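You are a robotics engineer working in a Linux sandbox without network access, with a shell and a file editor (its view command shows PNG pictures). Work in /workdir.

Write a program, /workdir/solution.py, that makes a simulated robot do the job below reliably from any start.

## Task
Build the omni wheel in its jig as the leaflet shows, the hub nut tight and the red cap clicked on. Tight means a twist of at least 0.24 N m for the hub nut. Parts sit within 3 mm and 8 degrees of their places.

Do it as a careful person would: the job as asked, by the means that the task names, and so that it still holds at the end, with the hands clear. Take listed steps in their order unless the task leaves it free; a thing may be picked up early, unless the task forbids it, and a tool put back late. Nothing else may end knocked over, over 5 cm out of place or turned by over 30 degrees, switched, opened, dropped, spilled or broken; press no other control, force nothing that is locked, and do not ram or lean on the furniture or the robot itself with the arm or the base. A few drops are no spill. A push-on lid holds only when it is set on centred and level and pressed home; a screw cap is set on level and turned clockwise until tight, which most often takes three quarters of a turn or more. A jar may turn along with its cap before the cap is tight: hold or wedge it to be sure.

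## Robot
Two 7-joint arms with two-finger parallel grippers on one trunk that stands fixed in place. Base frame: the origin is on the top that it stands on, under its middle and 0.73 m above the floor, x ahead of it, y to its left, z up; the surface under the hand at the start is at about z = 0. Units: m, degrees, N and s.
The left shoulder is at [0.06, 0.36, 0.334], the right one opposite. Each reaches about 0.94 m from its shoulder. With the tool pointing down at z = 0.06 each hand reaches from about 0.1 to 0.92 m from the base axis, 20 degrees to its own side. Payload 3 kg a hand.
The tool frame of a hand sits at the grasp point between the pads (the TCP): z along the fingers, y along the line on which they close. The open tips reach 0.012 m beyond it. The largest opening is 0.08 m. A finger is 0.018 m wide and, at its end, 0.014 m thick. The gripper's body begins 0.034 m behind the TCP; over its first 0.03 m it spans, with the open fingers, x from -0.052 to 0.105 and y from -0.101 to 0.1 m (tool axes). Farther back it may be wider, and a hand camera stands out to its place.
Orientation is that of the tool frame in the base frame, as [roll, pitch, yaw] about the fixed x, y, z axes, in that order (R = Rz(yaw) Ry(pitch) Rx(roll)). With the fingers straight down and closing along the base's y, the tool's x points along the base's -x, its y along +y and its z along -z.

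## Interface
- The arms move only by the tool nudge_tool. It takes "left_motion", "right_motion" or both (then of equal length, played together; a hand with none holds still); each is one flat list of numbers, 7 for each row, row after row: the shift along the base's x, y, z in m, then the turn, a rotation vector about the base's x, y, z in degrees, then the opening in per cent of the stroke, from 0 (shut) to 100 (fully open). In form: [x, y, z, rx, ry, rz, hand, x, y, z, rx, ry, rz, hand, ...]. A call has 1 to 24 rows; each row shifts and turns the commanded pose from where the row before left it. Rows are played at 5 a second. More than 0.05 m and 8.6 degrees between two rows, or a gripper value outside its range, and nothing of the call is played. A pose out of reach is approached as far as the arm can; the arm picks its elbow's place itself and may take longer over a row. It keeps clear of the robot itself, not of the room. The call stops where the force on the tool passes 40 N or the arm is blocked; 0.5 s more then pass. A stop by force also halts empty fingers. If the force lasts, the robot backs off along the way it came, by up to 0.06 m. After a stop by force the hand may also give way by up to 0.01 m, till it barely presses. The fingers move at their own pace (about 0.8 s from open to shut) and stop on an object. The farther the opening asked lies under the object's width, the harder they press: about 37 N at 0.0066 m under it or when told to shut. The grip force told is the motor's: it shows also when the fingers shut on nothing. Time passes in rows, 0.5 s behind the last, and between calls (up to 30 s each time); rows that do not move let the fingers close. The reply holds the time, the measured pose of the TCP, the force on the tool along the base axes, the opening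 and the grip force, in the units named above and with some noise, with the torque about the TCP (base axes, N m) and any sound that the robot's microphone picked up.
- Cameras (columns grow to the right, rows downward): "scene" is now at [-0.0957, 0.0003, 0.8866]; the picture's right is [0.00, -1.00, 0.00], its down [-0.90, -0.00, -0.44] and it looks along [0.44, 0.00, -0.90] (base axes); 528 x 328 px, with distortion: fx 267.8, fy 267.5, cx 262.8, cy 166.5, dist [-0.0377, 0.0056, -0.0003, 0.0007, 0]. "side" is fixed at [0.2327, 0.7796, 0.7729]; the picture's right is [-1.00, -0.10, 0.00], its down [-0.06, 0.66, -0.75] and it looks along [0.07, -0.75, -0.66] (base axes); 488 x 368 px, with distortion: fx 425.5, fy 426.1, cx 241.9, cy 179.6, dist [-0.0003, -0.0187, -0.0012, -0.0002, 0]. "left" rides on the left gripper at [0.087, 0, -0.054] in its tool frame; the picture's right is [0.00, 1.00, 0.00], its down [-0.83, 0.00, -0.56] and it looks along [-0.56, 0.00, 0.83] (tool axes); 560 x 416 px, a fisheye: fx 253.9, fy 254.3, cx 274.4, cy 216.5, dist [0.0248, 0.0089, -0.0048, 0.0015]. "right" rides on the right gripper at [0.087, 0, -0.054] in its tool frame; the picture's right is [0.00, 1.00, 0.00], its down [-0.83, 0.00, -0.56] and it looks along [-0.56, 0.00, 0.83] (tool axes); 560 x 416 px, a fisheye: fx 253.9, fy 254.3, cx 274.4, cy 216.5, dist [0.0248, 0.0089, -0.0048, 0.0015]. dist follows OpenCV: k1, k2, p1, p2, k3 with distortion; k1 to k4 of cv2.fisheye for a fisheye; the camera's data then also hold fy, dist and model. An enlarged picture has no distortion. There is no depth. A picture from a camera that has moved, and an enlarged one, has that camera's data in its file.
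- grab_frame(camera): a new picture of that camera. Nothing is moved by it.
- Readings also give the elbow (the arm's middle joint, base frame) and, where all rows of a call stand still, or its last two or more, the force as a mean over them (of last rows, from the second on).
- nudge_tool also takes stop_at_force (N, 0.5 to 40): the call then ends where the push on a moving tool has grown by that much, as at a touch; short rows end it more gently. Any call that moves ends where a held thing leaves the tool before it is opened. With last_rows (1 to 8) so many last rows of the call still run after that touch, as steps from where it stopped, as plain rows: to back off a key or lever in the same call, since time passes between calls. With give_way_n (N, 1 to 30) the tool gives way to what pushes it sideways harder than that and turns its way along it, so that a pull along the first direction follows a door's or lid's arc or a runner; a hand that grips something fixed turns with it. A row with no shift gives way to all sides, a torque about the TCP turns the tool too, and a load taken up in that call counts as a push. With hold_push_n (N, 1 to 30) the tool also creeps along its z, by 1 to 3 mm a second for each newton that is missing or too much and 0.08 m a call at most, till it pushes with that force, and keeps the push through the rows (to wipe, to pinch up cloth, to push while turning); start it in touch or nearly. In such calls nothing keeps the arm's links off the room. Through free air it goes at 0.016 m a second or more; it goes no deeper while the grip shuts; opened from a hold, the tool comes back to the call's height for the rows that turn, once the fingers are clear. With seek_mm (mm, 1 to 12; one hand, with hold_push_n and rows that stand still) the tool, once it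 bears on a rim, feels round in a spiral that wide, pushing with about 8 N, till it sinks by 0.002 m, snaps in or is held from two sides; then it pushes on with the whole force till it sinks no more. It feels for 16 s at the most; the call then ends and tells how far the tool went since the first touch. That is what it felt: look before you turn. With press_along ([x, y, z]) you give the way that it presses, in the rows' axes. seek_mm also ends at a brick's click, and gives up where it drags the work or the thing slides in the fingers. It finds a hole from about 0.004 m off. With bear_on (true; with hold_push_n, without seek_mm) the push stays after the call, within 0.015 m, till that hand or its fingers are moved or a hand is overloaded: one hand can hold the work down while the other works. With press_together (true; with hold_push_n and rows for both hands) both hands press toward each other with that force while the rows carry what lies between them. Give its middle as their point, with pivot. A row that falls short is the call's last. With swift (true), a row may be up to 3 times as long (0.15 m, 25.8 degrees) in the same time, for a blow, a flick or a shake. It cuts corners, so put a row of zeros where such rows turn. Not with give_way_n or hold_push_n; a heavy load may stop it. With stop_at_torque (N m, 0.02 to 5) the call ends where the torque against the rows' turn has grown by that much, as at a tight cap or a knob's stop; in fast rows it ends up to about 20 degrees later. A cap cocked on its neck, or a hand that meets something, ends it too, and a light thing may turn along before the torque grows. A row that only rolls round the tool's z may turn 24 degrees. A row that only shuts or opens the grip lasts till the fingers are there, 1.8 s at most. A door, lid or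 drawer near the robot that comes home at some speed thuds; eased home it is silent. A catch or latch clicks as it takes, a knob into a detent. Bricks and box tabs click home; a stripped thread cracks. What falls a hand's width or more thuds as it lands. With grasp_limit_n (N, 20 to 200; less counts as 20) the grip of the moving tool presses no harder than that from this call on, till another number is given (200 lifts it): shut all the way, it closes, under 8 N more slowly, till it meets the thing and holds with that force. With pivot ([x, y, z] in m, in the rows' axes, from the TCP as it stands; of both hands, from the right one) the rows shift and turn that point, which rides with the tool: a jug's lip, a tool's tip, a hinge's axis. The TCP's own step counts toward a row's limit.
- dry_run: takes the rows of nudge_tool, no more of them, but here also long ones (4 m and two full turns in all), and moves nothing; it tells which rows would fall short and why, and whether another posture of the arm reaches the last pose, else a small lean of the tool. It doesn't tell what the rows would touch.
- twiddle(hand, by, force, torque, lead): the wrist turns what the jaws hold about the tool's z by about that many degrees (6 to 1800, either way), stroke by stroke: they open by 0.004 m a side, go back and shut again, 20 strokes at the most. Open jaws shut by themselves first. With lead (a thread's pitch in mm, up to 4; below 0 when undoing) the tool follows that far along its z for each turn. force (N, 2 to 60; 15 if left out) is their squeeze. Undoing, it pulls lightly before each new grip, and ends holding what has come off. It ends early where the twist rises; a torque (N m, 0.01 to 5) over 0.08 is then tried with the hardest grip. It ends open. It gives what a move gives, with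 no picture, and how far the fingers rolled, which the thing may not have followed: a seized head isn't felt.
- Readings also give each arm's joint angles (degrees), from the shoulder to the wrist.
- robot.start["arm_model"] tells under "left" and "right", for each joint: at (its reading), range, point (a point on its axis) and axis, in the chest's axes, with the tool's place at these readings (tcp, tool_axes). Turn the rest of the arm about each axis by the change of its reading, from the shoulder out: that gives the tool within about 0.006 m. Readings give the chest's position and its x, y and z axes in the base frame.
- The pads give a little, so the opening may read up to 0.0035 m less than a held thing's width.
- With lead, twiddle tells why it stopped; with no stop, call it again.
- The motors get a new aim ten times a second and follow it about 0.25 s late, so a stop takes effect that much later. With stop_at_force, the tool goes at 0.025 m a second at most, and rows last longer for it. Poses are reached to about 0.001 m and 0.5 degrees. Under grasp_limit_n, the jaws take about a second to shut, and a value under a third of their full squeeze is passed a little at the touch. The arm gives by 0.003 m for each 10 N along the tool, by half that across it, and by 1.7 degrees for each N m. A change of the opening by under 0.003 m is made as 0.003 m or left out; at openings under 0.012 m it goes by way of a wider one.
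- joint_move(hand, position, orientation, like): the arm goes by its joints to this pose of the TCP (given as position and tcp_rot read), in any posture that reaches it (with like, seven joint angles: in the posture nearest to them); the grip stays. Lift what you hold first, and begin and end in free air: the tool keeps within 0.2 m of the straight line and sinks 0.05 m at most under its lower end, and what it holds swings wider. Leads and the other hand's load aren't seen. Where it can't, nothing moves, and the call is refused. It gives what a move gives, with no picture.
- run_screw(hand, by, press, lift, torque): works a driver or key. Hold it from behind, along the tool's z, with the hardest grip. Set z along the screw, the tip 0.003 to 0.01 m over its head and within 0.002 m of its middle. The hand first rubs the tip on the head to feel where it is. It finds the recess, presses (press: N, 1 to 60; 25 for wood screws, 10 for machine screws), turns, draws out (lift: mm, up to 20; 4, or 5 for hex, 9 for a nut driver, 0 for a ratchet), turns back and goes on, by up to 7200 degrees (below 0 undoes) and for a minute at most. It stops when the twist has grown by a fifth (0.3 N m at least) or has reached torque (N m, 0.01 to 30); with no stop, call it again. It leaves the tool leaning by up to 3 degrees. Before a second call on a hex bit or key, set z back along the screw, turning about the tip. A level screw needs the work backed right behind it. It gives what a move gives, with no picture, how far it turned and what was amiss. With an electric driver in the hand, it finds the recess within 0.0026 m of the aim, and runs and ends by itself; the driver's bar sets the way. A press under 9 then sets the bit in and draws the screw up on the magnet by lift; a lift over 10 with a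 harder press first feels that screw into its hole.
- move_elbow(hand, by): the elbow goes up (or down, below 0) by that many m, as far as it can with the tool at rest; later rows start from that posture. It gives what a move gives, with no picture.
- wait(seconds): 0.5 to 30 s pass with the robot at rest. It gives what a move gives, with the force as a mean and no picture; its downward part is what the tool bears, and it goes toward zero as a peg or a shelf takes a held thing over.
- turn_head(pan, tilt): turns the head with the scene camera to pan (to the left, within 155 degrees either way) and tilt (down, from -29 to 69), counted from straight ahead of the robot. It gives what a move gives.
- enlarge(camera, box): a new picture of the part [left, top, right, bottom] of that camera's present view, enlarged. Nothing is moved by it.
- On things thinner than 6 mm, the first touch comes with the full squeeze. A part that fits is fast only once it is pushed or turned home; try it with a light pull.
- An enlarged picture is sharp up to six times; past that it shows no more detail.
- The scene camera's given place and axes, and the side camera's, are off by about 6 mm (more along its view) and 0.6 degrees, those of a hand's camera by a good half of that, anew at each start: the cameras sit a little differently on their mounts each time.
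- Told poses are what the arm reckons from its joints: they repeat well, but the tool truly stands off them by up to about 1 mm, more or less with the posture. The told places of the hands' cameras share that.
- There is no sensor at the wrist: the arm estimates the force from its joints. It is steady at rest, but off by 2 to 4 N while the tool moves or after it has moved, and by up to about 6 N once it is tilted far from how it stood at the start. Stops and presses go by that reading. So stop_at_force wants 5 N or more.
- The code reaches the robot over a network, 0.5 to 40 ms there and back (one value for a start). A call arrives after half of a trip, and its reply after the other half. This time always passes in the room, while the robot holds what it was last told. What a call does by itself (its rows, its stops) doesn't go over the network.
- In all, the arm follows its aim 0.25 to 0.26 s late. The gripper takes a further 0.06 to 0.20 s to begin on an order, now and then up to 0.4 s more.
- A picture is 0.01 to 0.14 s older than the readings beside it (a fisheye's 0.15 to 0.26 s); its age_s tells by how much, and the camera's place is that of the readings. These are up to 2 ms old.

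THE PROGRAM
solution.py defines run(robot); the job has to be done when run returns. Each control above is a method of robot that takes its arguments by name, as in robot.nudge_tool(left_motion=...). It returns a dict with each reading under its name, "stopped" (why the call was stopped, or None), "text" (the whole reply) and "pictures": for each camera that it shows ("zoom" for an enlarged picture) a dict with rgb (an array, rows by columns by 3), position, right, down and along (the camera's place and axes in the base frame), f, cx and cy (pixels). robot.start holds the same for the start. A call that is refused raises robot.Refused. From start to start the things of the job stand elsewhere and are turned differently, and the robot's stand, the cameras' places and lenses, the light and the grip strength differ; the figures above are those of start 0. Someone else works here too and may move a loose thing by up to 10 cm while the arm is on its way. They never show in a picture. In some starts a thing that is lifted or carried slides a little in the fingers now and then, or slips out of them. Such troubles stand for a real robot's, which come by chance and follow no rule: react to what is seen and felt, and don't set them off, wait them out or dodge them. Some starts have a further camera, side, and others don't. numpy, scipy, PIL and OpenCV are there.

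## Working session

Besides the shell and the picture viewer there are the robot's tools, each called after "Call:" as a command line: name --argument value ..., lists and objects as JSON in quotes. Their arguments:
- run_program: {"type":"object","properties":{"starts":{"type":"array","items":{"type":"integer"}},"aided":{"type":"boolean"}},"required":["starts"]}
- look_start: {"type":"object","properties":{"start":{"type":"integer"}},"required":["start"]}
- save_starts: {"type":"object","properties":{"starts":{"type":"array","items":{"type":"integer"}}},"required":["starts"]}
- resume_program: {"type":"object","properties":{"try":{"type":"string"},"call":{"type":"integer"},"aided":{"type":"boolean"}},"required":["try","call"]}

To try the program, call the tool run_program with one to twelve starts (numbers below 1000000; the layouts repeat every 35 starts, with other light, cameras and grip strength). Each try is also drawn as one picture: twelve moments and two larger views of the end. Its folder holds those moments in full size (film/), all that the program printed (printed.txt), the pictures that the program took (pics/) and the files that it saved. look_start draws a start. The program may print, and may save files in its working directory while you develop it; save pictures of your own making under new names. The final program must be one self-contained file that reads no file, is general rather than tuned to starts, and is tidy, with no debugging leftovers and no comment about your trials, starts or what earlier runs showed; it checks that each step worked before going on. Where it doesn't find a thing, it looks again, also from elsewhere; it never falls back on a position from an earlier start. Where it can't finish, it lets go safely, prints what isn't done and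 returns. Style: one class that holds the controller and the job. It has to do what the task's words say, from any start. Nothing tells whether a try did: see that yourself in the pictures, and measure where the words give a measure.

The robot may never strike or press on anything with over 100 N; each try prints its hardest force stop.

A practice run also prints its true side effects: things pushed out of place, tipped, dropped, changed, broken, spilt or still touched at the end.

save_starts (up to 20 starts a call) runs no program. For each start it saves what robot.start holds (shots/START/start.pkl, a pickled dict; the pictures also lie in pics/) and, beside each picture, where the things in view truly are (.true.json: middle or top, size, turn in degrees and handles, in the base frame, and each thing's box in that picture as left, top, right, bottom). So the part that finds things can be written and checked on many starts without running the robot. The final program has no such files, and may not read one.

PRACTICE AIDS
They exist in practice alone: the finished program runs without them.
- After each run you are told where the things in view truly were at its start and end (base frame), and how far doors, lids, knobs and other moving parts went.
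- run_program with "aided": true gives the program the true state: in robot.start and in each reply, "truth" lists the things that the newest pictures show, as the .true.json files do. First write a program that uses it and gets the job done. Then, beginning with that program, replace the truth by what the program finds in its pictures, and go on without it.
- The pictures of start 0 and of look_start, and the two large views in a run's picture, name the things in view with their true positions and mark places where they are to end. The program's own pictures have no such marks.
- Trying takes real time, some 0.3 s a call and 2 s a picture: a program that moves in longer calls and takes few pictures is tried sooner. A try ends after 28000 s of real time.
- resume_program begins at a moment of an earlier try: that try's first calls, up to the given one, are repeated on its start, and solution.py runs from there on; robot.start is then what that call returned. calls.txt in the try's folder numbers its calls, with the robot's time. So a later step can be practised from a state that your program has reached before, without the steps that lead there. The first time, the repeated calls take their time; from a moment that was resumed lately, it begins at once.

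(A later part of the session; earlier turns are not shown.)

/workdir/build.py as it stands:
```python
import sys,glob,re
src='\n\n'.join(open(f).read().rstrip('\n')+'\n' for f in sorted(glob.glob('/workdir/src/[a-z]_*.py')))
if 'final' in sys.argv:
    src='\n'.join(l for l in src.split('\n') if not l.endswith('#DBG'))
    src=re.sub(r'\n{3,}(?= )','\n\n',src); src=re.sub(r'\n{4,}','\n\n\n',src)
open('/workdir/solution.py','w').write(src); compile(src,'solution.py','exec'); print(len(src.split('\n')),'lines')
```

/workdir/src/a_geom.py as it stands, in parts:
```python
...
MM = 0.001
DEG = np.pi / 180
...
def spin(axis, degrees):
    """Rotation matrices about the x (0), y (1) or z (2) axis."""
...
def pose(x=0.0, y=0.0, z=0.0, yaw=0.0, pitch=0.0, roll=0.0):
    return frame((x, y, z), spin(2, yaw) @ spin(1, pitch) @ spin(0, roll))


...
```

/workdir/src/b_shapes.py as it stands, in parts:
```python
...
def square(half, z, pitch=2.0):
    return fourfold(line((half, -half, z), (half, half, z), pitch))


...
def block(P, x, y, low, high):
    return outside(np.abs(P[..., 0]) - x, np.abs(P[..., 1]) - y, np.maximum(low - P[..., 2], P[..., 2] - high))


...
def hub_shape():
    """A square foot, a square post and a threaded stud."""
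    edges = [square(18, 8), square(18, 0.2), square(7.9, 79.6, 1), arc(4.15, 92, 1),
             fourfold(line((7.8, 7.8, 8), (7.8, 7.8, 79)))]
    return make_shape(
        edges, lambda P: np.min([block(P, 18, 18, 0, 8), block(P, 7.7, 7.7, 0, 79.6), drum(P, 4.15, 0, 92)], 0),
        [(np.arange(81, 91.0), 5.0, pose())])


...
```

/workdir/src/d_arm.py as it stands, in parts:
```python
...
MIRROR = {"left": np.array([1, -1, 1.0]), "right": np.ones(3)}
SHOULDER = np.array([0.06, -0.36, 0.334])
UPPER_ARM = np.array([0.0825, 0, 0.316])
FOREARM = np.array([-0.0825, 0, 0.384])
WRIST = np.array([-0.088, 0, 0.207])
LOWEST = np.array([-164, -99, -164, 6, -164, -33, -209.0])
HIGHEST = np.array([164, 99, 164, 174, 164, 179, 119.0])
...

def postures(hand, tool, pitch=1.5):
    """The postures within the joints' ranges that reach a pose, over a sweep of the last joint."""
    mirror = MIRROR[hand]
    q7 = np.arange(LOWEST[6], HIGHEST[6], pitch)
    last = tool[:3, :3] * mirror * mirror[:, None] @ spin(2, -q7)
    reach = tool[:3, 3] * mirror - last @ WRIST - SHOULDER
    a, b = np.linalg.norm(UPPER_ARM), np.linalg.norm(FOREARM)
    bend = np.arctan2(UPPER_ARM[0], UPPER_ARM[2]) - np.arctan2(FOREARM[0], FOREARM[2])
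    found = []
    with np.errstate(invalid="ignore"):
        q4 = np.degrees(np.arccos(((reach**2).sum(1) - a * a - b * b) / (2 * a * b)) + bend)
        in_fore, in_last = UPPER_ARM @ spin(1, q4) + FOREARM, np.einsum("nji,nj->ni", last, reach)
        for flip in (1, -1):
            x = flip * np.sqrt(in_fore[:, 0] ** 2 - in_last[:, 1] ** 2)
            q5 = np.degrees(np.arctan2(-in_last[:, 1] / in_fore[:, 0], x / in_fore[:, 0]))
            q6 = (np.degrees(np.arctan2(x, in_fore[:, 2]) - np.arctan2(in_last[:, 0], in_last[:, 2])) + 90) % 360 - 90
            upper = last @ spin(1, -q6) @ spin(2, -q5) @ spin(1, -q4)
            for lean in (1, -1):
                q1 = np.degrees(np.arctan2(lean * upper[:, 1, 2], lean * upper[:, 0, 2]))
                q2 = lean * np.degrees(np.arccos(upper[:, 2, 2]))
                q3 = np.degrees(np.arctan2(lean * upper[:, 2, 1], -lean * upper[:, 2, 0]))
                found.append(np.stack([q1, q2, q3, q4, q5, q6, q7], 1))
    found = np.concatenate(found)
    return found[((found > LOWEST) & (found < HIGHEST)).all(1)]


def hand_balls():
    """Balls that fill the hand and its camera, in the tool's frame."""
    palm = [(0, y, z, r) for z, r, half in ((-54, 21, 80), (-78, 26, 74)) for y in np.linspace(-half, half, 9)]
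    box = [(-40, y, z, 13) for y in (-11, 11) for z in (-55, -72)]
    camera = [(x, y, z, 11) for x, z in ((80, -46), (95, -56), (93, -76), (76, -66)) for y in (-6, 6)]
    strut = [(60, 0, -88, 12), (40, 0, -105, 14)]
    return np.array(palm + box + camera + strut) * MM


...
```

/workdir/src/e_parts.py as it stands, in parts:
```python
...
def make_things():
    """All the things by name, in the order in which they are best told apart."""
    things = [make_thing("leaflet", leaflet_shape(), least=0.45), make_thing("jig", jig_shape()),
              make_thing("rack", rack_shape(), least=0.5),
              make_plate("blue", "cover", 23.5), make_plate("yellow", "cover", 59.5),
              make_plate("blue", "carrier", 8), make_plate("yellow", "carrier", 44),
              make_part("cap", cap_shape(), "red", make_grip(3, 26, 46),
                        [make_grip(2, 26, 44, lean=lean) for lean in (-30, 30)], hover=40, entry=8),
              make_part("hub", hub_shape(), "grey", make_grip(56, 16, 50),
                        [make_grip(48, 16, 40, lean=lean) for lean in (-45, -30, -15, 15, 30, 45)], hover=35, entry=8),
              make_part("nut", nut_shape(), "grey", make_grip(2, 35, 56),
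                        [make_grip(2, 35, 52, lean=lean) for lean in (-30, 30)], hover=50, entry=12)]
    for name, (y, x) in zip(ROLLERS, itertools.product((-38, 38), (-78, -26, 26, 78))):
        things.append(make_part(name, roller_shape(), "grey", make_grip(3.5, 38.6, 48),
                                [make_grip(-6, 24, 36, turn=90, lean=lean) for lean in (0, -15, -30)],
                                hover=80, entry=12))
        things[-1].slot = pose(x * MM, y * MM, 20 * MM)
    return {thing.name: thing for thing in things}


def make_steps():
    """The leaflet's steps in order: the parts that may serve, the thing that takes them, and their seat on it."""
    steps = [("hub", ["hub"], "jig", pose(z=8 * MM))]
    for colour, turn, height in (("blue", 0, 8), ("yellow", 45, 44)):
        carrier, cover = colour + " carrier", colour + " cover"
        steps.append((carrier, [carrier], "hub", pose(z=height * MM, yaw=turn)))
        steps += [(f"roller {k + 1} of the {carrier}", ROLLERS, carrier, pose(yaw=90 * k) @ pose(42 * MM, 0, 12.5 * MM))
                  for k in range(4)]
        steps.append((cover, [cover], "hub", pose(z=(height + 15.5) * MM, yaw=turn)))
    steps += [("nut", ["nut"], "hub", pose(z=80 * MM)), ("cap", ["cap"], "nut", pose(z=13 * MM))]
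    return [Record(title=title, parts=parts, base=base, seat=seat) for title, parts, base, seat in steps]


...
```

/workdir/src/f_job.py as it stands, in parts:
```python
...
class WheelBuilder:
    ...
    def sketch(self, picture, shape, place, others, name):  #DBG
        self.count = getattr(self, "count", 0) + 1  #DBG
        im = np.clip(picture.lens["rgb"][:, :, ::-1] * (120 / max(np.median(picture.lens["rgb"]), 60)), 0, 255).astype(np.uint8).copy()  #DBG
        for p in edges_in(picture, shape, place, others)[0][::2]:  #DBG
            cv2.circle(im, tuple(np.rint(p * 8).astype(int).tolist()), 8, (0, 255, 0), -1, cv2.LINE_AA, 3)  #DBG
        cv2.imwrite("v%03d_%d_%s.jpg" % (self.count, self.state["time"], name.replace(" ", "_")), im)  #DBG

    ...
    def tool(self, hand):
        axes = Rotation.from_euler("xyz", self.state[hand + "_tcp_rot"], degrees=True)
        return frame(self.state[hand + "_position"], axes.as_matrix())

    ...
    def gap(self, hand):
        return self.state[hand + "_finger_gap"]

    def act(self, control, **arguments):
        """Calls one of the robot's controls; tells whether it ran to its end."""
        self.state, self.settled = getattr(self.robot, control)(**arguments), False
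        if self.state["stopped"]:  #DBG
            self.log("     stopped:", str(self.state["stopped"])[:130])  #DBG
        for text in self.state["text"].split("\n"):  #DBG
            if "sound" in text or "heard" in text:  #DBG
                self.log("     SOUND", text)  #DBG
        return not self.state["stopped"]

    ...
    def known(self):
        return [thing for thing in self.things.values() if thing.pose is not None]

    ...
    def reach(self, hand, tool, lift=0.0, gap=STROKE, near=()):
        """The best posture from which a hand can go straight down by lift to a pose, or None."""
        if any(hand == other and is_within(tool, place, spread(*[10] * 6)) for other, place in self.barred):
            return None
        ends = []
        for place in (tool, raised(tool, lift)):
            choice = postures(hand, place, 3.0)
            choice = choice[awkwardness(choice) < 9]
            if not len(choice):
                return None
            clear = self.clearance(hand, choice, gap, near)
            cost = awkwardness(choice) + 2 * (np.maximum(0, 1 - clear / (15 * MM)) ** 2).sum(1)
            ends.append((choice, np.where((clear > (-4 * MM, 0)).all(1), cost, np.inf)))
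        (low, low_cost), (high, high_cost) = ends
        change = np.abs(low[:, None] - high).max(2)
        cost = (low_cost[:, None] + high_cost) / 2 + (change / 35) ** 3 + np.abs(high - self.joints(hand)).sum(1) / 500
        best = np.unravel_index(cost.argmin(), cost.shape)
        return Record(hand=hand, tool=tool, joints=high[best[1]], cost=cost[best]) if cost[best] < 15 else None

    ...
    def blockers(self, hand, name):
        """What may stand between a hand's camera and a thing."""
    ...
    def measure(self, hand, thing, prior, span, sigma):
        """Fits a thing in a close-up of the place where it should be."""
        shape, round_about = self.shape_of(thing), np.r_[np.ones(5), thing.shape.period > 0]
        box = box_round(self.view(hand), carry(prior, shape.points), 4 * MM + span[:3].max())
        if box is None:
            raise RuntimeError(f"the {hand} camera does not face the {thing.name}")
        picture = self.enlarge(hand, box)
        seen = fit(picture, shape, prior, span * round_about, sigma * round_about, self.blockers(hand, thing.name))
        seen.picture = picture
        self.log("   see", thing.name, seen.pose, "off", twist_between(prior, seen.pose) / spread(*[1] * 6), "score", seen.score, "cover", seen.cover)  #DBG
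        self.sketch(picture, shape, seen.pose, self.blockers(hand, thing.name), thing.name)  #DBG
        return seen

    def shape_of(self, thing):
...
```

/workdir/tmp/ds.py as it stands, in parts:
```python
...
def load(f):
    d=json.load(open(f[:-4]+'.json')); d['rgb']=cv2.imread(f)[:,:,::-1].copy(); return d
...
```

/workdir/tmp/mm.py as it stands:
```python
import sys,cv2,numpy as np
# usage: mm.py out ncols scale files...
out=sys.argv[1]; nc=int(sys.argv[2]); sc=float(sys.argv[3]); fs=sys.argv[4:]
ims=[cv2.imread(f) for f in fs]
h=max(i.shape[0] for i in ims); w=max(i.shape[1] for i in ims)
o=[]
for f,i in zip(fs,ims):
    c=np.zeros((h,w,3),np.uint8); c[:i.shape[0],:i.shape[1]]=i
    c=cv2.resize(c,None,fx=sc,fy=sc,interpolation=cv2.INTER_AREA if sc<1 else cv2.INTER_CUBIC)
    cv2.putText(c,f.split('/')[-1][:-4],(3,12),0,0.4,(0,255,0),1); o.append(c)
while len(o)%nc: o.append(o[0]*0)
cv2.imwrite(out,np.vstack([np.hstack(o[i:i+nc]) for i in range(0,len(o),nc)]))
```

```bash
cd /workdir && cut -c1-190 runs/013_start0/log.txt
```

```text
   6.2       hits leaflet 0.62g(610 -27 -84) 0.49g(600 75 -84) 0.45g(620 -126 -84)
   6.2       hits jig 0.73g(319 -7 0) 0.49g(192 -138 29) 0.43g(204 -174 29)
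   6.2       hits rack 0.69g(206 -167 119) 0.51g(219 -191 119) 0.50g(181 -122 119)
   6.2       hits blue cover 0.83b(319 124 76) 0.81y(515 315 71) 0.61b(164 75 38)
   6.2       hits yellow cover 0.87y(515 315 71) 0.59y(258 273 32) 0.59b(164 75 38)
   6.2       hits blue carrier 0.73b(163 75 38) 0.71y(256 271 32) 0.26g(-54 -349 92)
   6.2       hits yellow carrier 0.77y(256 271 32) 0.27g(-54 -354 8) 0.25g(31 -307 87)
   6.2       hits cap 0.86r(422 -292 0) 0.62g(484 -355 -0) 0.56g(45 272 -0)
   6.2       hits hub 0.68g(277 -364 33) 0.44g(103 -138 58) 0.40g(771 238 10)
   6.2       hits nut 0.68g(481 -359 -0) 0.43g(39 -294 -0) 0.40g(48 266 0)
  28.2    see jig (330.8 1.8 0.0 | -0.2 0.2 0.1) off [11.7 9 0 -0.2 0.2 -0.3] score 0.74 cover 1.00
  33.9    see jig (327.3 1.5 -0.2 | -0.1 -0.0 0.0) off [-3.5 -0.3 -0.2 -0.1 -0 -0] score 0.65 cover 1.00
  39.8    see jig (329.5 -1.4 0.6 | 0.0 0.6 -0.1) off [2.2 -2.9 0.6 0 0.6 -0.1] score 0.76 cover 1.00
  44.5    see jig (331.5 0.4 0.3 | -0.2 0.3 -0.0) off [1.9 1.8 0.3 -0.2 0.3 0.1] score 0.80 cover 1.00
   chi [0.6 1.7 1.5 0.7]
  44.5 calibrated left [1.3 -1.8 -1 -0.1 -0 -0] (329.4 0.2 0.0 | 0.0 0.0 0.0)
  56.2    see jig (330.4 5.3 3.7 | -0.1 0.3 0.1) off [1 5 3.7 -0.1 0.3 0.1] score 0.67 cover 1.00
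  60.7    see jig (334.8 0.6 3.6 | 0.2 0.1 0.2) off [4.4 -4.7 3.6 0.2 0.1 0.1] score 0.61 cover 1.00
  66.5    see jig (327.1 -3.5 4.3 | -0.3 0.1 0.1) off [-7.7 -4 4.3 -0.3 0.1 -0.1] score 0.78 cover 1.00
  70.6    see jig (326.8 4.1 4.6 | -0.0 0.6 0.1) off [-0.3 7.6 4.6 -0 0.6 0] score 0.73 cover 1.00
   chi [0.5 1.6 1.7 1.2]
  70.6 calibrated right [-0.5 1.6 5.9 -0 0.1 0.1] (330.4 0.4 0.0 | 0.0 0.0 0.2)
  70.6 STEP hub
  70.6    options left 0.50 None
  70.6    options right 0.21 8.35
  70.6 pick hub right (287.1 -356.1 68.0 | -180.0 -0.0 -56.9) [89.7 13.9 -99 158.4 -148.9 -27.3 19] 8.35
  70.6      via right (222.9 -135.5 82.8 | -171.9 7.0 -93.4)
  72.9      refused right [57.8 4 -4.5 147.2 0.2 29 98.1] [80.9 0.3 -45.4 169 -98 -0.5 47.6] it found no way there; nothing moved
  72.9      via right (328.7 -65.0 160.0 | -173.8 14.4 -160.2) (417.0 -418.1 156.9 | -177.3 -22.2 -52.2)
  81.9    see hub (283.1 -352.9 0.2 | 0.0 0.1 33.3) off [-1.6 4.9 0.2 0 0.1 0.2] score 0.60 cover 1.00
  86.8    see hub (283.2 -351.9 0.2 | -0.0 -0.1 122.9) off [0.7 -0.6 0.1 -0.1 -0 -0.4] score 0.48 cover 1.00
  88.5    gap 15.70 37.00
  90.9 fit hub right (330.4 0.4 76.0 | -180.0 0.0 -179.8) [57 8.7 -3.7 147 1.3 24.3 52] 0.87
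  90.9      via right (513.8 -144.3 208.3 | 172.3 20.4 -178.9)
  92.9      refused right [92.2 14.3 -100.5 158.9 -148.8 -27.4 19.8] [68.5 3.5 -55.2 153 -56.2 -2.5 27.2] it found no way there; nothing moved
  92.9      via right (496.8 -215.0 121.9 | -151.7 -16.0 -90.5)
  99.2    see hub (330.7 0.8 43.9 | 0.0 -0.7 0.6) off [0.6 0.3 1.1 0.1 -0.6 0.3] score 0.55 cover 0.94
  99.2    see jig (330.9 0.5 0.1 | 0.0 -0.0 0.2) off [0.5 0.1 0.1 0 -0 0] score 0.65 cover 0.83
 103.6      stopped: stopped in row 7 (right hand): the force on the tool changed by as much as was asked; the commanded pose now lies on the row's lin
 103.6    peck 0 height 1.27 err [0.2 -0.2] [-0.8 -0.3 -0.1]
 106.8    see hub (331.1 0.6 8.3 | 0.2 0.3 0.1) off [0.3 0.1 0.2 0.1 0.3 -0.1] score 0.59 cover 0.93
 106.8 STEP blue carrier
 106.8    options left 4.77 3.91
 106.8    options right 4.45 0.37
 106.8 pick blue carrier right (174.1 83.4 21.5 | -180.0 0.0 -142.0) [70.2 14.5 4.8 145.1 -3.4 20.5 40] 0.37
 106.8      via right (258.8 49.2 160.0 | -179.6 0.1 -161.0)
 111.2    see blue carrier (174.5 83.6 1.4 | 0.0 0.0 37.8) off [0.5 -0.1 1.4 0 0 -0.2] score 0.87 cover 1.00
 116.1    see blue carrier (174.9 83.5 1.3 | 0.1 0.1 37.8) off [0.2 -0.3 -0.1 0 0.1 0] score 0.87 cover 0.94
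 117.6    gap 57.00 37.30
 120.0 fit blue carrier right (331.1 0.6 69.6 | -180.0 0.0 -179.9) [-28.5 1.6 81.3 146.5 -2.8 33.3 55] 4.50
 126.0    see blue carrier (330.6 0.4 144.6 | 0.4 0.3 0.3) off [-0.2 0.3 0.2 0.2 0.2 0.1] score 0.82 cover 0.79
 126.0    see hub (331.0 0.8 8.3 | 0.2 0.0 -0.1) off [-0.1 0.2 0.2 0.2 0 -0.2] score 0.65 cover 0.93
 134.6    peck 0 height 31.37 err [-0 -0] [1.1 0.4 -1]
 137.9    see blue carrier (330.6 1.1 19.4 | 0.2 0.2 -0.1) off [-0.4 0.4 3.1 -0 0.1 -0] score 0.85 cover 0.92
 137.9 NOT SEATED
 137.9 STEP roller 1 of the blue carrier
 137.9    options left 0.51 0.62 0.63 0.61 0.59 None 0.93 0.74 0.74
 137.9    options right 0.44 4.16 4.16 4.28 1.67 None 8.41 5.59 4.28
 137.9 pick roller 4 left (212.3 -72.6 35.5 | 180.0 0.0 118.9) [69.3 12.2 1.2 145.3 -0.7 22.5 10] 0.59
 137.9      via right (454.4 -230.8 400.0 | -160.3 3.5 176.1)
 148.0    see rack (216.3 -158.3 -0.4 | -0.0 -0.0 118.7) off [1 -0 -0.4 -0 -0 -0.2] score 0.58 cover 0.69
 148.0    see roller 4 (212.1 -71.4 19.8 | -0.0 -0.0 118.6) off [0.3 -0 0.1 0 0 -0] score 0.65 cover 0.80
 153.2    see roller 4 (212.4 -71.8 20.4 | 0.0 0.0 -61.2) off [0.6 0 0.6 0 0 0.2] score 0.61 cover 0.87
 154.6    gap 36.80 36.60
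 157.1 fit roller 4 left (373.0 0.5 44.2 | 179.8 -0.0 179.9) [49.4 9.9 -0.4 142 -0.1 28.4 49] 0.24
 157.1      via left (295.9 -43.0 160.0 | 179.8 -0.1 149.5) (373.0 0.5 160.0 | 179.8 -0.0 179.9)
 161.3    see roller 4 (373.0 0.8 109.6 | 0.2 0.2 -0.6) off [-0.8 0.7 1.1 0.1 0 -0.2] score 0.65 cover 0.57
 161.3    see blue carrier (331.3 0.1 16.3 | 0.2 0.0 -0.5) off [0.3 -0.6 0 -0 -0 -0.4] score 0.31 cover 0.90
 167.6    peck 0 height 1.39 err [-0 -0.1] [-2.7 0.5 5.3]
 171.1    see roller 4 (372.6 -1.4 30.3 | 0.3 0.0 -0.7) off [-0.7 -1 1.5 0.1 -0 -0.1] score 0.52 cover 0.53
 171.1 STEP roller 2 of the blue carrier
 171.1    options left 4.22 0.39 0.38 0.34 None 0.61 0.44 0.43
 171.1    options right 0.54 4.23 4.20 4.31 None 8.80 5.61 4.33
 171.1 pick roller 3 left (237.2 -117.3 35.2 | 180.0 -0.0 118.7) [66.1 18 3.3 135.5 -2.3 26.5 10] 0.34
 171.1      via left (373.7 -0.3 160.0 | 179.9 -0.2 179.7)
 175.8    see rack (216.0 -157.4 0.4 | -0.0 -0.0 118.6) off [1 -0.2 0.8 -0 0 -0.1] score 0.67 cover 0.84
 175.8    see roller 3 (237.1 -116.9 20.1 | -0.0 -0.0 118.6) off [-0.6 0.1 -0.4 -0 0 0] score 0.67 cover 0.76
 181.0    see roller 3 (237.3 -117.6 20.5 | 0.0 0.0 -61.3) off [0.6 -0.2 0.5 0 -0 0] score 0.63 cover 0.88
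 183.2    gap 36.80 37.10
 185.6 fit roller 3 left (331.7 42.0 44.4 | 180.0 0.2 -90.5) [-37.4 25.1 79.9 149.7 -46.8 35.2 -188] 4.16
 185.6      via left (275.9 -24.8 160.0 | -174.1 4.1 14.2)
 194.2    see roller 3 (331.5 41.8 109.6 | -0.0 -0.1 89.6) off [-0.3 0.6 0.8 -0 -0 0.2] score 0.74 cover 0.57
 194.2    see blue carrier (329.8 -0.5 16.6 | 0.1 -0.0 -0.3) off [-1.5 -0.6 0.3 -0.1 -0 0.2] score 0.34 cover 0.89
 200.8      stopped: stopped in row 9 (left hand): the force on the tool changed by as much as was asked; the commanded pose now lies on the row's line
 200.8    peck 0 height 1.19 err [-0.1 0.2] [0.1 0.4 0.6]
 203.8    see roller 3 (329.2 41.6 30.8 | 0.3 -0.1 89.8) off [0.1 0.8 1.6 0.3 0 0.1] score 0.63 cover 0.52
 203.8 STEP roller 3 of the blue carrier
 203.8    options left 0.74 0.70 0.68 None 0.89 0.81 0.84
 203.8    options right 0.73 4.25 4.24 None 8.85 5.58 4.34
 203.8 pick roller 2 left (261.8 -162.0 35.9 | -180.0 0.0 -61.4) [64.1 23.9 4.5 125.1 -3.6 31.1 -170] 0.68
 203.8      via left (461.9 22.8 363.0 | -170.5 -33.4 1.8)
 212.4    see rack (215.1 -157.2 0.3 | 0.0 -0.1 118.6) off [0.6 0.6 -0.2 0 -0 -0.1] score 0.61 cover 0.71
 212.4    see roller 2 (260.5 -161.3 19.9 | -0.0 -0.1 118.4) off [0.7 0.1 -0.4 -0 -0 -0.1] score 0.63 cover 0.76
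 217.5    see roller 2 (260.2 -160.9 20.7 | 0.0 -0.1 118.6) off [0.6 0 0.9 0 0 0.1] score 0.62 cover 0.88
 219.1    gap 36.80 36.80
 221.6 fit roller 2 left (287.8 -0.3 44.6 | -179.9 -0.0 -0.3) [52.7 3.4 4.9 151.5 -0.8 25.1 -122] 0.38
 224.4    see roller 2 (287.3 -0.4 109.7 | -0.3 0.0 -180.0) off [0.3 0.4 0.9 0 0 0.3] score 0.80 cover 0.56
 224.4    see blue carrier (327.9 -1.5 16.5 | 0.0 0.0 -0.4) off [-1.9 -1 -0.1 -0.1 0 -0.1] score 0.36 cover 0.82
 230.7    peck 0 height 0.67 err [0 -0.3] [0 -1 4.6]
 234.2    see roller 2 (286.0 -0.7 30.7 | 0.2 -0.0 178.2) off [-0.1 -0.6 1.7 0.3 -0 -1.4] score 0.53 cover 0.57
 234.2 STEP roller 4 of the blue carrier
 234.2    options left 0.37 0.46 None 0.63 0.49 0.48
 234.2    options right 4.27 4.25 None 8.81 5.61 4.35
 234.2 pick roller 1 left (285.8 -207.5 35.7 | 180.0 0.1 -61.4) [62.8 30.5 5.5 113.7 -4.7 36.1 -170] 0.46
 234.2      via left (285.2 -1.5 160.0 | 180.0 -0.1 -0.9)
 239.9    see rack (214.7 -157.2 0.3 | 0.0 0.0 118.6) off [0.2 0.4 0.1 0 0.1 0] score 0.60 cover 0.68
 239.9    see roller 1 (285.2 -207.2 20.3 | 0.0 0.0 118.6) off [0.3 0.1 -0 -0 -0 0.1] score 0.64 cover 0.79
 244.9    see roller 1 (285.0 -206.8 20.5 | 0.0 0.0 118.5) off [0.5 -0.1 0.2 0 -0 -0.1] score 0.67 cover 0.86
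 246.6    gap 36.80 37.00
 249.1 fit roller 1 left (327.6 -43.5 44.5 | -180.0 -0.0 89.6) [49.4 10.8 6.8 140.6 -2.7 28.7 -32] 0.56
 254.8    see roller 1 (327.5 -43.4 109.4 | -0.3 0.0 -90.0) off [0.2 -0 0.1 -0.3 0 0.6] score 0.81 cover 0.57
 254.8    see blue carrier (328.7 -2.1 16.3 | 0.0 0.0 -0.4) off [0.8 -0.6 -0.2 -0 0 -0] score 0.38 cover 0.79
 260.3      stopped: stopped in row 5 (left hand): the force on the tool changed by as much as was asked; the commanded pose now lies on the row's line
 260.3    peck 0 height 10.07 err [0.2 0.2] [0.2 0.6 -0.1]
 263.2      stopped: stopped in row 7 (left hand): the force on the tool changed by as much as was asked; the commanded pose now lies on the row's line
 263.2    peck 1 height 1.27 err [0.3 -0.3] [0.6 -0.8 2]
 266.3    see roller 1 (327.8 -43.2 30.6 | -0.1 0.0 -90.8) off [-0.9 -0.6 1.8 -0 0 -0.5] score 0.57 cover 0.59
 266.3 STEP blue cover
 266.3    options left 4.53 0.33
 266.3    options right 4.40 0.55
 266.3 pick blue cover left (331.0 132.0 23.5 | 180.0 -0.0 75.9) [46.5 2.9 -6.1 163.9 1.3 13.2 -65] 0.33
 266.3      via left (327.9 -44.7 160.0 | 180.0 -0.1 89.3)
 269.0      other posture left [46.5 2.9 -6.1 163.9 1.3 13.2 -65] [36.3 2.9 3.4 164 -1.4 13 -63.1]
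 270.7    see blue cover (330.7 131.1 1.2 | 0.0 0.0 75.6) off [-0.9 0.1 1.2 0 0 -0.2] score 0.82 cover 1.00
 275.6    see blue cover (330.6 131.0 1.3 | -0.1 -0.0 -104.4) off [0.1 -0.1 0.2 -0 0 0] score 0.77 cover 0.79
 277.5    gap 30.60 37.10
 279.9 fit blue cover left (331.0 0.6 69.8 | -180.0 -0.2 89.9) [-26.6 -0.8 79.7 146.5 1.3 33.8 -38] 4.56
 279.9      via left (339.0 62.7 160.0 | 180.0 0.7 82.9)
 284.6    see blue cover (330.7 0.8 145.7 | -0.3 0.1 -90.3) off [-0.2 0.1 0.2 -0.3 0 -0.2] score 0.72 cover 0.73
 284.6    see hub (329.7 0.4 8.4 | 0.3 0.0 -0.2) off [-1.3 -0.4 0.1 0 -0 -0.1] score 0.58 cover 0.63
 293.4    peck 0 height 14.19 err [-0.1 0.4] [-0.1 -0.4 0.8]
 296.5    see blue cover (329.1 -0.3 36.8 | -0.3 0.4 -91.0) off [0.6 -0.6 4.9 -0.3 0.1 -0.8] score 0.45 cover 0.89
 296.5 NOT SEATED
 296.5 STEP yellow carrier
 296.5    options left 4.06 5.03
 296.5    options right 4.42 0.78
 296.5 pick yellow carrier right (267.9 279.3 21.5 | -180.0 0.0 -148.0) [71.9 40.4 0.1 98 -0.1 41.6 40] 0.78
 296.5      via left (225.8 280.5 87.6 | -127.1 -35.6 102.9)
 302.7      via right (403.2 8.1 162.8 | -174.7 -10.4 -168.9)
 311.3    see yellow carrier (269.2 277.7 1.2 | 0.0 0.0 32.1) off [0.2 -2.1 1.2 0 0 0.1] score 0.90 cover 1.00
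 316.1    see yellow carrier (269.5 277.5 1.3 | 0.1 0.1 32.1) off [0.1 -0.3 0.1 0 0 0] score 0.89 cover 0.94
 317.9    gap 57.30 37.30
 320.3 fit yellow carrier right (329.7 0.1 73.9 | 179.8 0.2 -135.2) [-37.6 19.1 87.7 145.3 -31.7 38 31] 4.45
 326.6    see yellow carrier (329.6 0.0 145.3 | 0.4 0.0 44.8) off [0.2 -0.1 0.3 0.2 0 -0] score 0.83 cover 0.82
 326.6    see hub (330.8 0.7 8.3 | 0.1 -0.1 -0.1) off [1.1 0.3 -0.1 -0.1 -0.1 0] score 0.52 cover 0.53
 331.5      stopped: stopped in row 4 (right hand): the force on the tool changed by as much as was asked; the commanded pose now lies on the row's lin
 331.5    peck 0 height 35.49 err [0.4 0] [-0.4 1.3 1.3]
 333.3      stopped: stopped in row 3 (right hand): the force on the tool changed by as much as was asked; the commanded pose now lies on the row's lin
 333.3    peck 1 height 35.59 err [0.4 -0.1] [-1.1 0 3.5]
 338.3      stopped: stopped in row 19 (right hand): the force on the tool changed by as much as was asked; the commanded pose now lies on the row's li
 338.3    peck 2 height 2.99 err [-0.5 0] [0 -0.5 2.3]
 340.2      stopped: stopped in row 3 (right hand): the force on the tool changed by as much as was asked; the commanded pose now lies on the row's lin
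 340.2    peck 3 height 3.29 err [0 0.1] [-1.1 1 1.3]
 342.1      stopped: stopped in row 3 (right hand): the force on the tool changed by as much as was asked; the commanded pose now lies on the row's lin
 342.1    peck 4 height 2.99 err [0.2 0] [-1.2 0 1.3]
 343.9      stopped: stopped in row 3 (right hand): the force on the tool changed by as much as was asked; the commanded pose now lies on the row's lin
 343.9    peck 5 height 3.19 err [-0.6 0] [1 2 1.4]
 345.7      stopped: stopped in row 3 (right hand): the force on the tool changed by as much as was asked; the commanded pose now lies on the row's lin
 345.7    peck 6 height 2.99 err [0.1 -0.3] [0.2 0.1 0.6]
 347.6      stopped: stopped in row 3 (right hand): the force on the tool changed by as much as was asked; the commanded pose now lies on the row's lin
 347.6    peck 7 height 3.19 err [-0.3 0.4] [-0.5 -1 -0.4]
 350.9    see yellow carrier (330.5 0.6 145.4 | -0.0 0.0 44.8) off [0.4 -0 0.6 0.1 0.1 0] score 0.83 cover 0.79
 350.9    see hub (331.0 0.8 8.2 | 0.1 -0.2 -1.4) off [0.2 0.1 -0.1 -0 -0.1 -1.2] score 0.48 cover 0.53
 355.9      stopped: stopped in row 5 (right hand): the force on the tool changed by as much as was asked; the commanded pose now lies on the row's lin
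 355.9    peck 0 height 35.05 err [0.1 -0.2] [-0.9 -1.6 0]
 361.1      stopped: stopped in row 20 (right hand): the force on the tool changed by as much as was asked; the commanded pose now lies on the row's li
 361.1    peck 1 height 3.05 err [-0.3 -0.4] [-1.7 -0.5 1.8]
 363.0      stopped: stopped in row 4 (right hand): the force on the tool changed by as much as was asked; the commanded pose now lies on the row's lin
 363.0    peck 2 height 3.05 err [0.1 -0.3] [-1.1 -1.1 0.5]
 364.9      stopped: stopped in row 3 (right hand): the force on the tool changed by as much as was asked; the commanded pose now lies on the row's lin
 364.9    peck 3 height 3.45 err [-0.1 -0.4] [0.9 0.2 0.5]
 366.8      stopped: stopped in row 3 (right hand): the force on the tool changed by as much as was asked; the commanded pose now lies on the row's lin
 366.8    peck 4 height 3.15 err [0.5 -0.3] [-2 -1 1.6]
 368.6      stopped: stopped in row 3 (right hand): the force on the tool changed by as much as was asked; the commanded pose now lies on the row's lin
 368.6    peck 5 height 3.15 err [-0.7 -0.6] [0.5 0.3 0.7]
 370.5      stopped: stopped in row 3 (right hand): the force on the tool changed by as much as was asked; the commanded pose now lies on the row's lin
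 370.5    peck 6 height 3.25 err [0.3 -0.4] [-0.4 0.1 1.8]
 372.4      stopped: stopped in row 3 (right hand): the force on the tool changed by as much as was asked; the commanded pose now lies on the row's lin
 372.4    peck 7 height 3.55 err [-0.4 0.6] [0.6 -1.9 1.2]
 375.6    see yellow carrier (330.9 1.1 144.7 | -0.0 -0.2 43.7) off [0.2 0.5 0 0.1 0.1 0] score 0.81 cover 0.82
 375.6    see hub (331.3 0.6 8.1 | -0.0 -0.3 -1.6) off [0.3 -0.2 -0.1 -0.1 -0.1 -0.3] score 0.49 cover 0.53
 383.8      stopped: stopped in row 20 (right hand): the force on the tool changed by as much as was asked; the commanded pose now lies on the row's li
 383.8    peck 0 height 3.23 err [-0 -0.3] [-0.1 0.6 1.3]
 385.7      stopped: stopped in row 3 (right hand): the force on the tool changed by as much as was asked; the commanded pose now lies on the row's lin
 385.7    peck 1 height 3.13 err [-0 -0.5] [0.4 0.5 1.8]
 387.7      stopped: stopped in row 4 (right hand): the force on the tool changed by as much as was asked; the commanded pose now lies on the row's lin
 387.7    peck 2 height 3.13 err [0.1 -0.1] [-0.9 -0.1 1.5]
 389.6      stopped: stopped in row 3 (right hand): the force on the tool changed by as much as was asked; the commanded pose now lies on the row's lin
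 389.6    peck 3 height 3.13 err [-0.1 -0.4] [-0.5 -1.7 -0.1]
 391.5      stopped: stopped in row 3 (right hand): the force on the tool changed by as much as was asked; the commanded pose now lies on the row's lin
 391.5    peck 4 height 3.43 err [-0.1 -0.1] [-1.6 0.2 -0.2]
 393.3      stopped: stopped in row 3 (right hand): the force on the tool changed by as much as was asked; the commanded pose now lies on the row's lin
 393.3    peck 5 height 3.13 err [-0.6 -0.3] [0.2 1.5 -0.8]
 395.2      stopped: stopped in row 3 (right hand): the force on the tool changed by as much as was asked; the commanded pose now lies on the row's lin
 395.2    peck 6 height 3.23 err [0.1 -0.4] [-2.3 0.3 -0.9]
 397.1      stopped: stopped in row 3 (right hand): the force on the tool changed by as much as was asked; the commanded pose now lies on the row's lin
 397.1    peck 7 height 3.53 err [-0.3 0.1] [-0.7 -2.8 2.2]
 399.3 FAILED the yellow carrier does not go in
```

View /workdir/runs/013_start0/film.png

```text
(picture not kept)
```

```bash
cd /workdir && ls runs/013_start0/pics | wc -l; ls runs/013_start0/pics | head -30 | tr '\n' ' '; df -h . | tail -1; cd runs/013_start0; python3 ../../tmp/mm.py ../../tmp/a.png 4 0.85 $(ls v*.jpg | sed -n '9,24p')
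```

```text
138
000_left.json 000_left.png 000_right.json 000_right.png 000_scene.json 000_scene.png 000_side.json 000_side.png 007_scene.json 007_scene.png 008_zoom.json 008_zoom.png 009_zoom.json 009_zoom.png 010_zoom.json 010_zoom.png 011_zoom.json 011_zoom.png 012_zoom.json 012_zoom.png 013_zoom.json 013_zoom.png 014_zoom.json 014_zoom.png 015_zoom.json 015_zoom.png 016_zoom.json 016_zoom.png 023_zoom.json 023_zoom.png /dev/vda        252G  1.9G   80G   3% /
```

View /workdir/tmp/a.png

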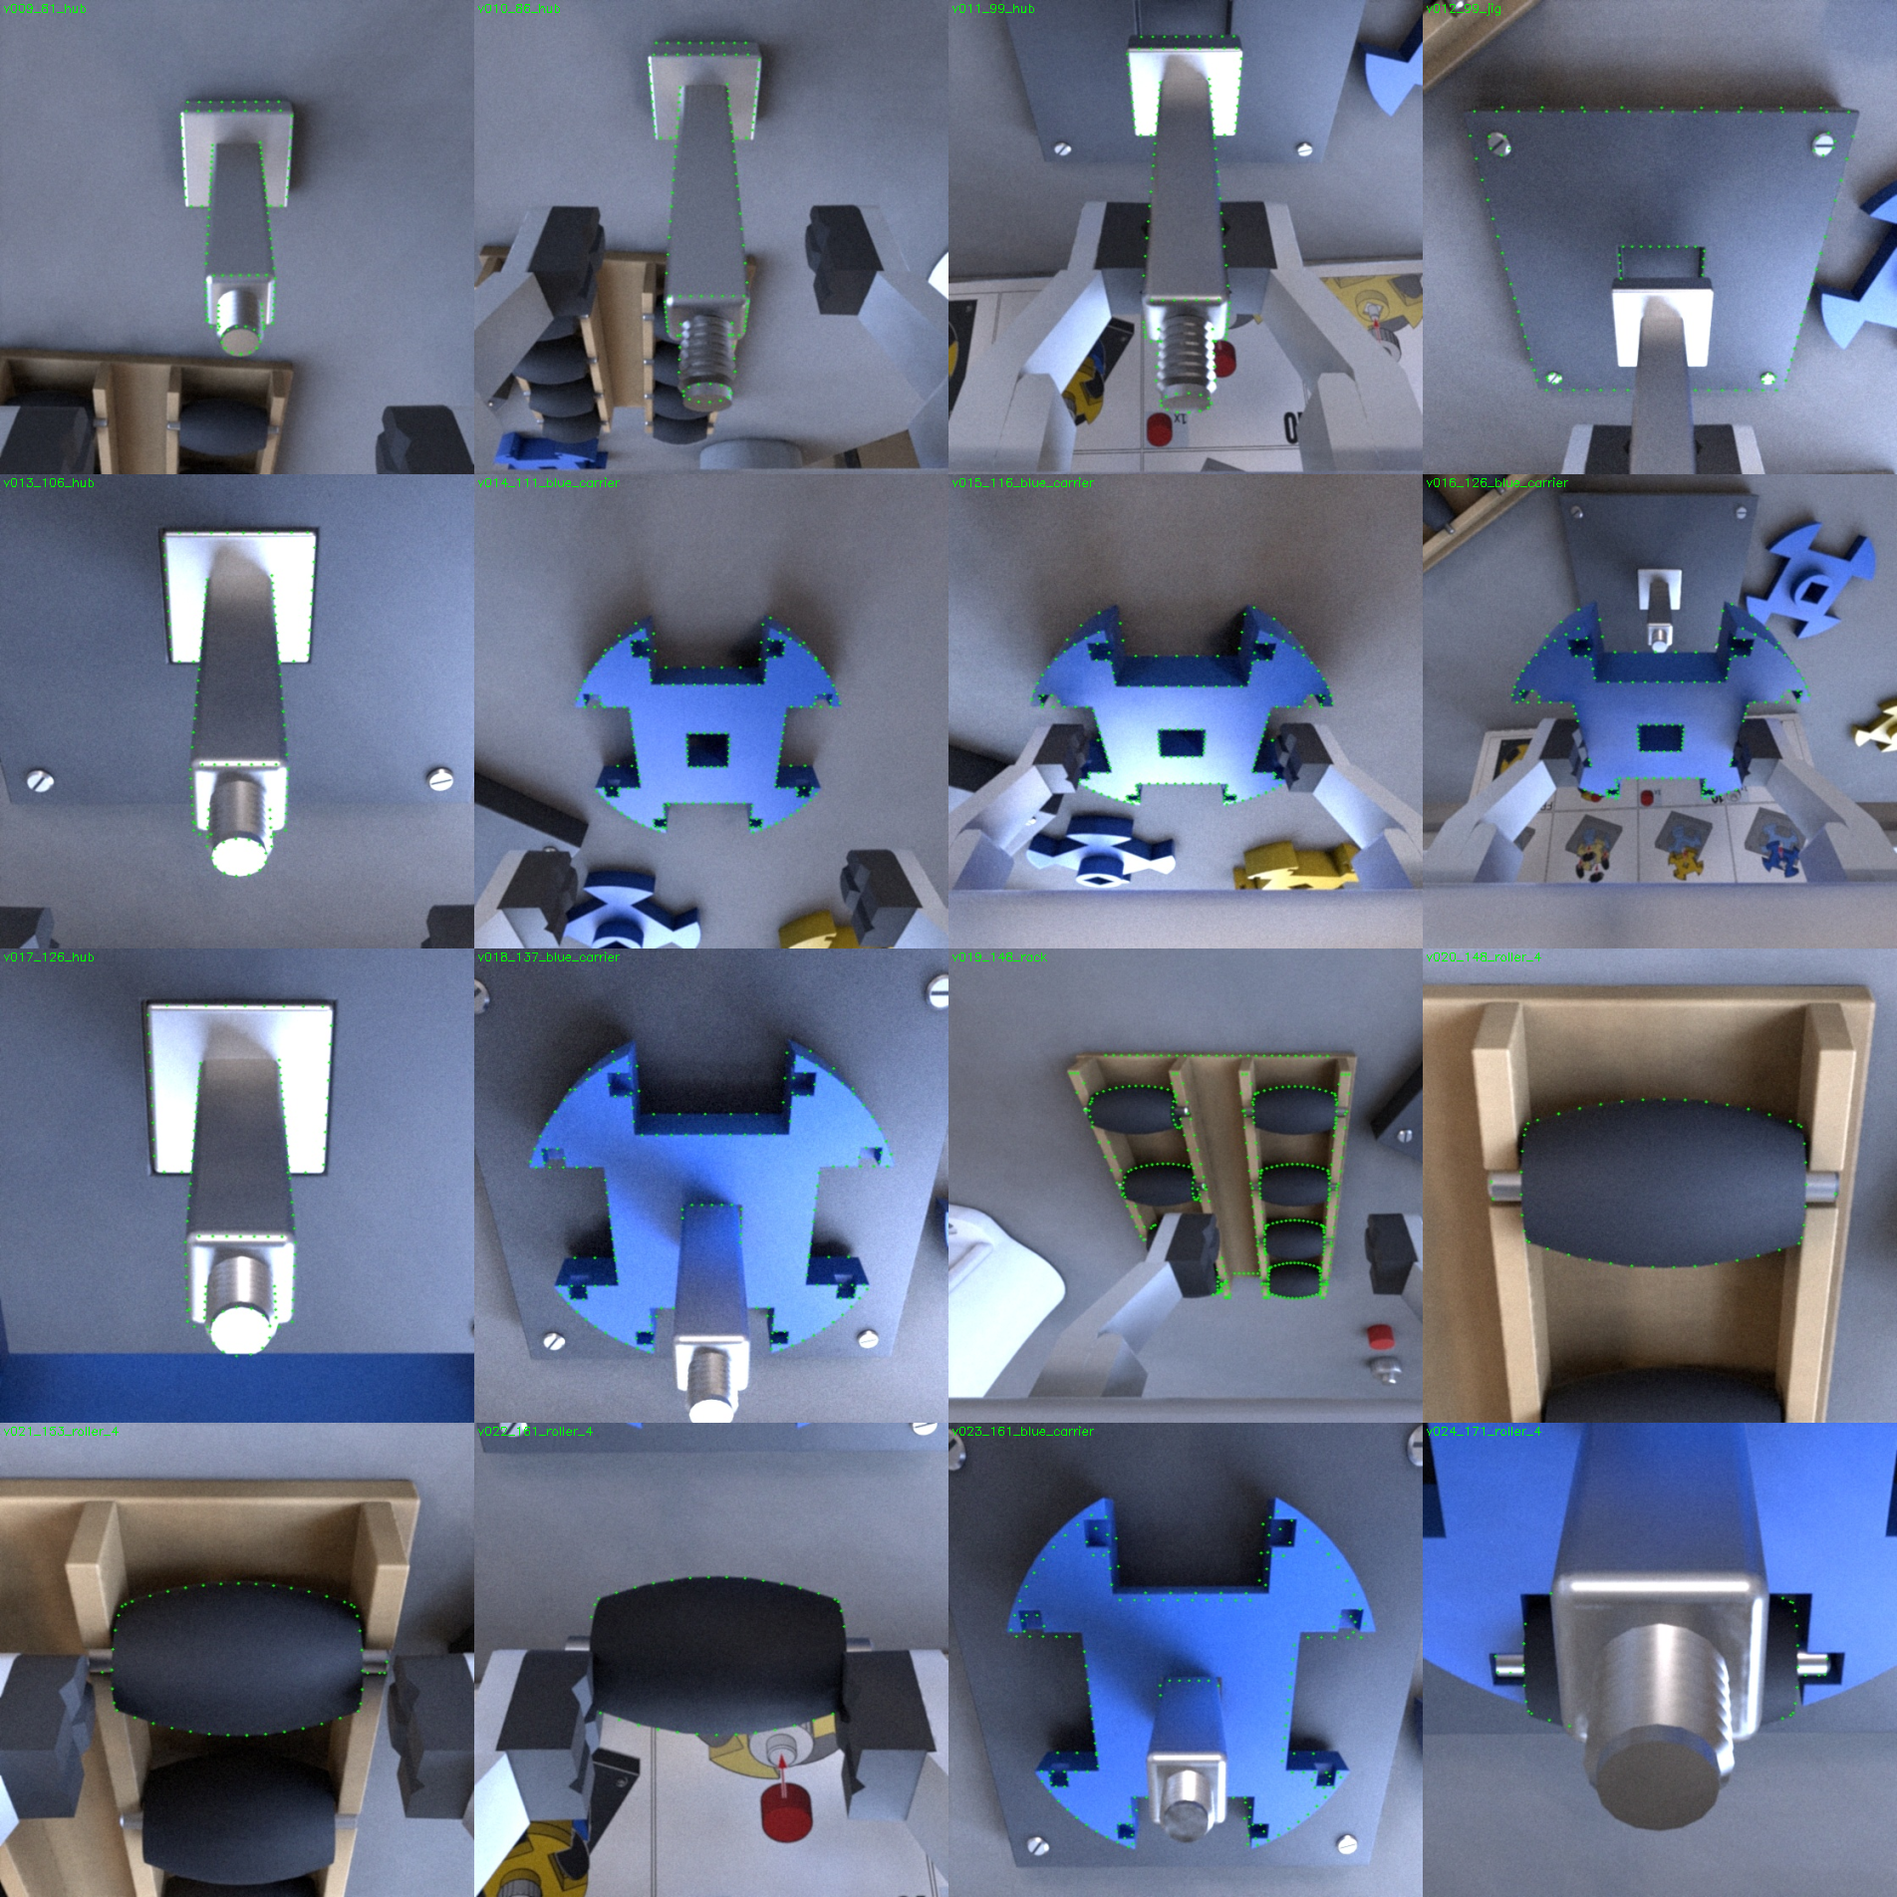

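```bash
cd /workdir && python3 - <<'EOF'
def sub(f,*pairs):
    s=open(f).read()
    for a,b in zip(pairs[::2],pairs[1::2]):
        assert a in s,(f,a); s=s.replace(a,b)
    open(f,'w').write(s)
open('tmp/sub.py','w').write('''def sub(f,*pairs):
    f='/workdir/src/'+f
    s=open(f).read()
    for a,b in zip(pairs[::2],pairs[1::2]):
        assert a in s,(f,a); s=s.replace(a,b)
    open(f,'w').write(s)
def cut(f,a,b,new):
    f='/workdir/src/'+f
    s=open(f).read(); i=s.index(a); j=s.index(b,i+1) if b else len(s)
    open(f,'w').write(s[:i]+new+s[j:])
''')
exec(open('tmp/sub.py').read())
cut('d_arm.py','def postures(','def hand_balls','''def solve_arm(hand, tool, q7):
    """The four postures that reach a pose for each angle of the last joint (NaN where there is none)."""
    mirror = MIRROR[hand]
    last = tool[:3, :3] * mirror * mirror[:, None] @ spin(2, -q7)
    reach = tool[:3, 3] * mirror - last @ WRIST - SHOULDER
    a, b = np.linalg.norm(UPPER_ARM), np.linalg.norm(FOREARM)
    bend = np.arctan2(UPPER_ARM[0], UPPER_ARM[2]) - np.arctan2(FOREARM[0], FOREARM[2])
    found = []
    with np.errstate(invalid="ignore"):
        q4 = np.degrees(np.arccos(((reach**2).sum(1) - a * a - b * b) / (2 * a * b)) + bend)
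        in_fore, in_last = UPPER_ARM @ spin(1, q4) + FOREARM, np.einsum("nji,nj->ni", last, reach)
        for flip in (1, -1):
            x = flip * np.sqrt(in_fore[:, 0] ** 2 - in_last[:, 1] ** 2)
            q5 = np.degrees(np.arctan2(-in_last[:, 1] / in_fore[:, 0], x / in_fore[:, 0]))
            q6 = (np.degrees(np.arctan2(x, in_fore[:, 2]) - np.arctan2(in_last[:, 0], in_last[:, 2])) + 90) % 360 - 90
            upper = last @ spin(1, -q6) @ spin(2, -q5) @ spin(1, -q4)
            for lean in (1, -1):
                q1 = np.degrees(np.arctan2(lean * upper[:, 1, 2], lean * upper[:, 0, 2]))
                q2 = lean * np.degrees(np.arccos(upper[:, 2, 2]))
                q3 = np.degrees(np.arctan2(lean * upper[:, 2, 1], -lean * upper[:, 2, 0]))
                found.append(np.stack([q1, q2, q3, q4, q5, q6, q7], 1))
    return np.array(found)


def postures(hand, tool):
    """The postures within the joints' ranges that reach a pose, among them those with the elbow upright."""
    pitch = 3.0
    q7 = np.arange(LOWEST[6], HIGHEST[6], pitch)
    swept = solve_arm(hand, tool, q7)
    aside = np.sin(swept[::2, :, 1] * DEG) * np.sin(swept[::2, :, 2] * DEG)
    flip, k = np.nonzero(aside[:, :-1] * aside[:, 1:] < 0)
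    upright = solve_arm(hand, tool, q7[k] + pitch * aside[flip, k] / (aside[flip, k] - aside[flip, k + 1]))
    found = np.concatenate([swept, upright], 1).reshape(-1, 7)
    return found[((found > LOWEST) & (found < HIGHEST)).all(1)]


''')
sub('f_job.py','postures(hand, place, 3.0)','postures(hand, place)',
'''        self.sketch(picture, shape, seen.pose, self.blockers(hand, thing.name), thing.name)  #DBG
''','''        self.sketch(picture, shape, seen.pose, self.blockers(hand, thing.name), thing.name)  #DBG
        import pickle; pickle.dump(dict(name=thing.name, hand=hand, lens=picture.lens, camera=picture.camera, tool=picture.tool, prior=prior, span=span, sigma=sigma, pose=seen.pose, score=seen.score, gap=self.gap(hand), time=self.state["time"], poses={t.name: t.pose for t in self.known()}, slots=[t.name for t in self.things.values() if t.slot is not None], load=self.arms[hand].load and (self.arms[hand].load.part.name, self.arms[hand].load.pose)), open("m%03d.pkl" % self.count, "wb"))  #DBG
''','str(self.state["stopped"])[:130]','str(self.state["stopped"]).replace("the force on the tool changed by as much as was asked; the commanded pose now lies on the row\'s line, as far along as the tool got", "touch")[:200]')
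sub('b_shapes.py','[square(18, 8), square(18, 0.2)','[square(17.6, 9.7), square(18, 0.4)','(7.8, 7.8, 8), (7.8','(7.8, 7.8, 10), (7.8','block(P, 18, 18, 0, 8)','block(P, 17.6, 17.6, 0, 9.7)')
sub('e_parts.py','"cover", 23.5)','"cover", 25.5)','"cover", 59.5)','"cover", 61.5)','"carrier", 8)','"carrier", 10)','"carrier", 44)','"carrier", 46)','("blue", 0, 8), ("yellow", 45, 44)','("blue", 0, 10), ("yellow", 45, 46)','pose(z=80 * MM)','pose(z=82 * MM)','hover=50, entry=12','hover=50, entry=10')
EOF
python3 build.py
```

```text
1319 lines
```

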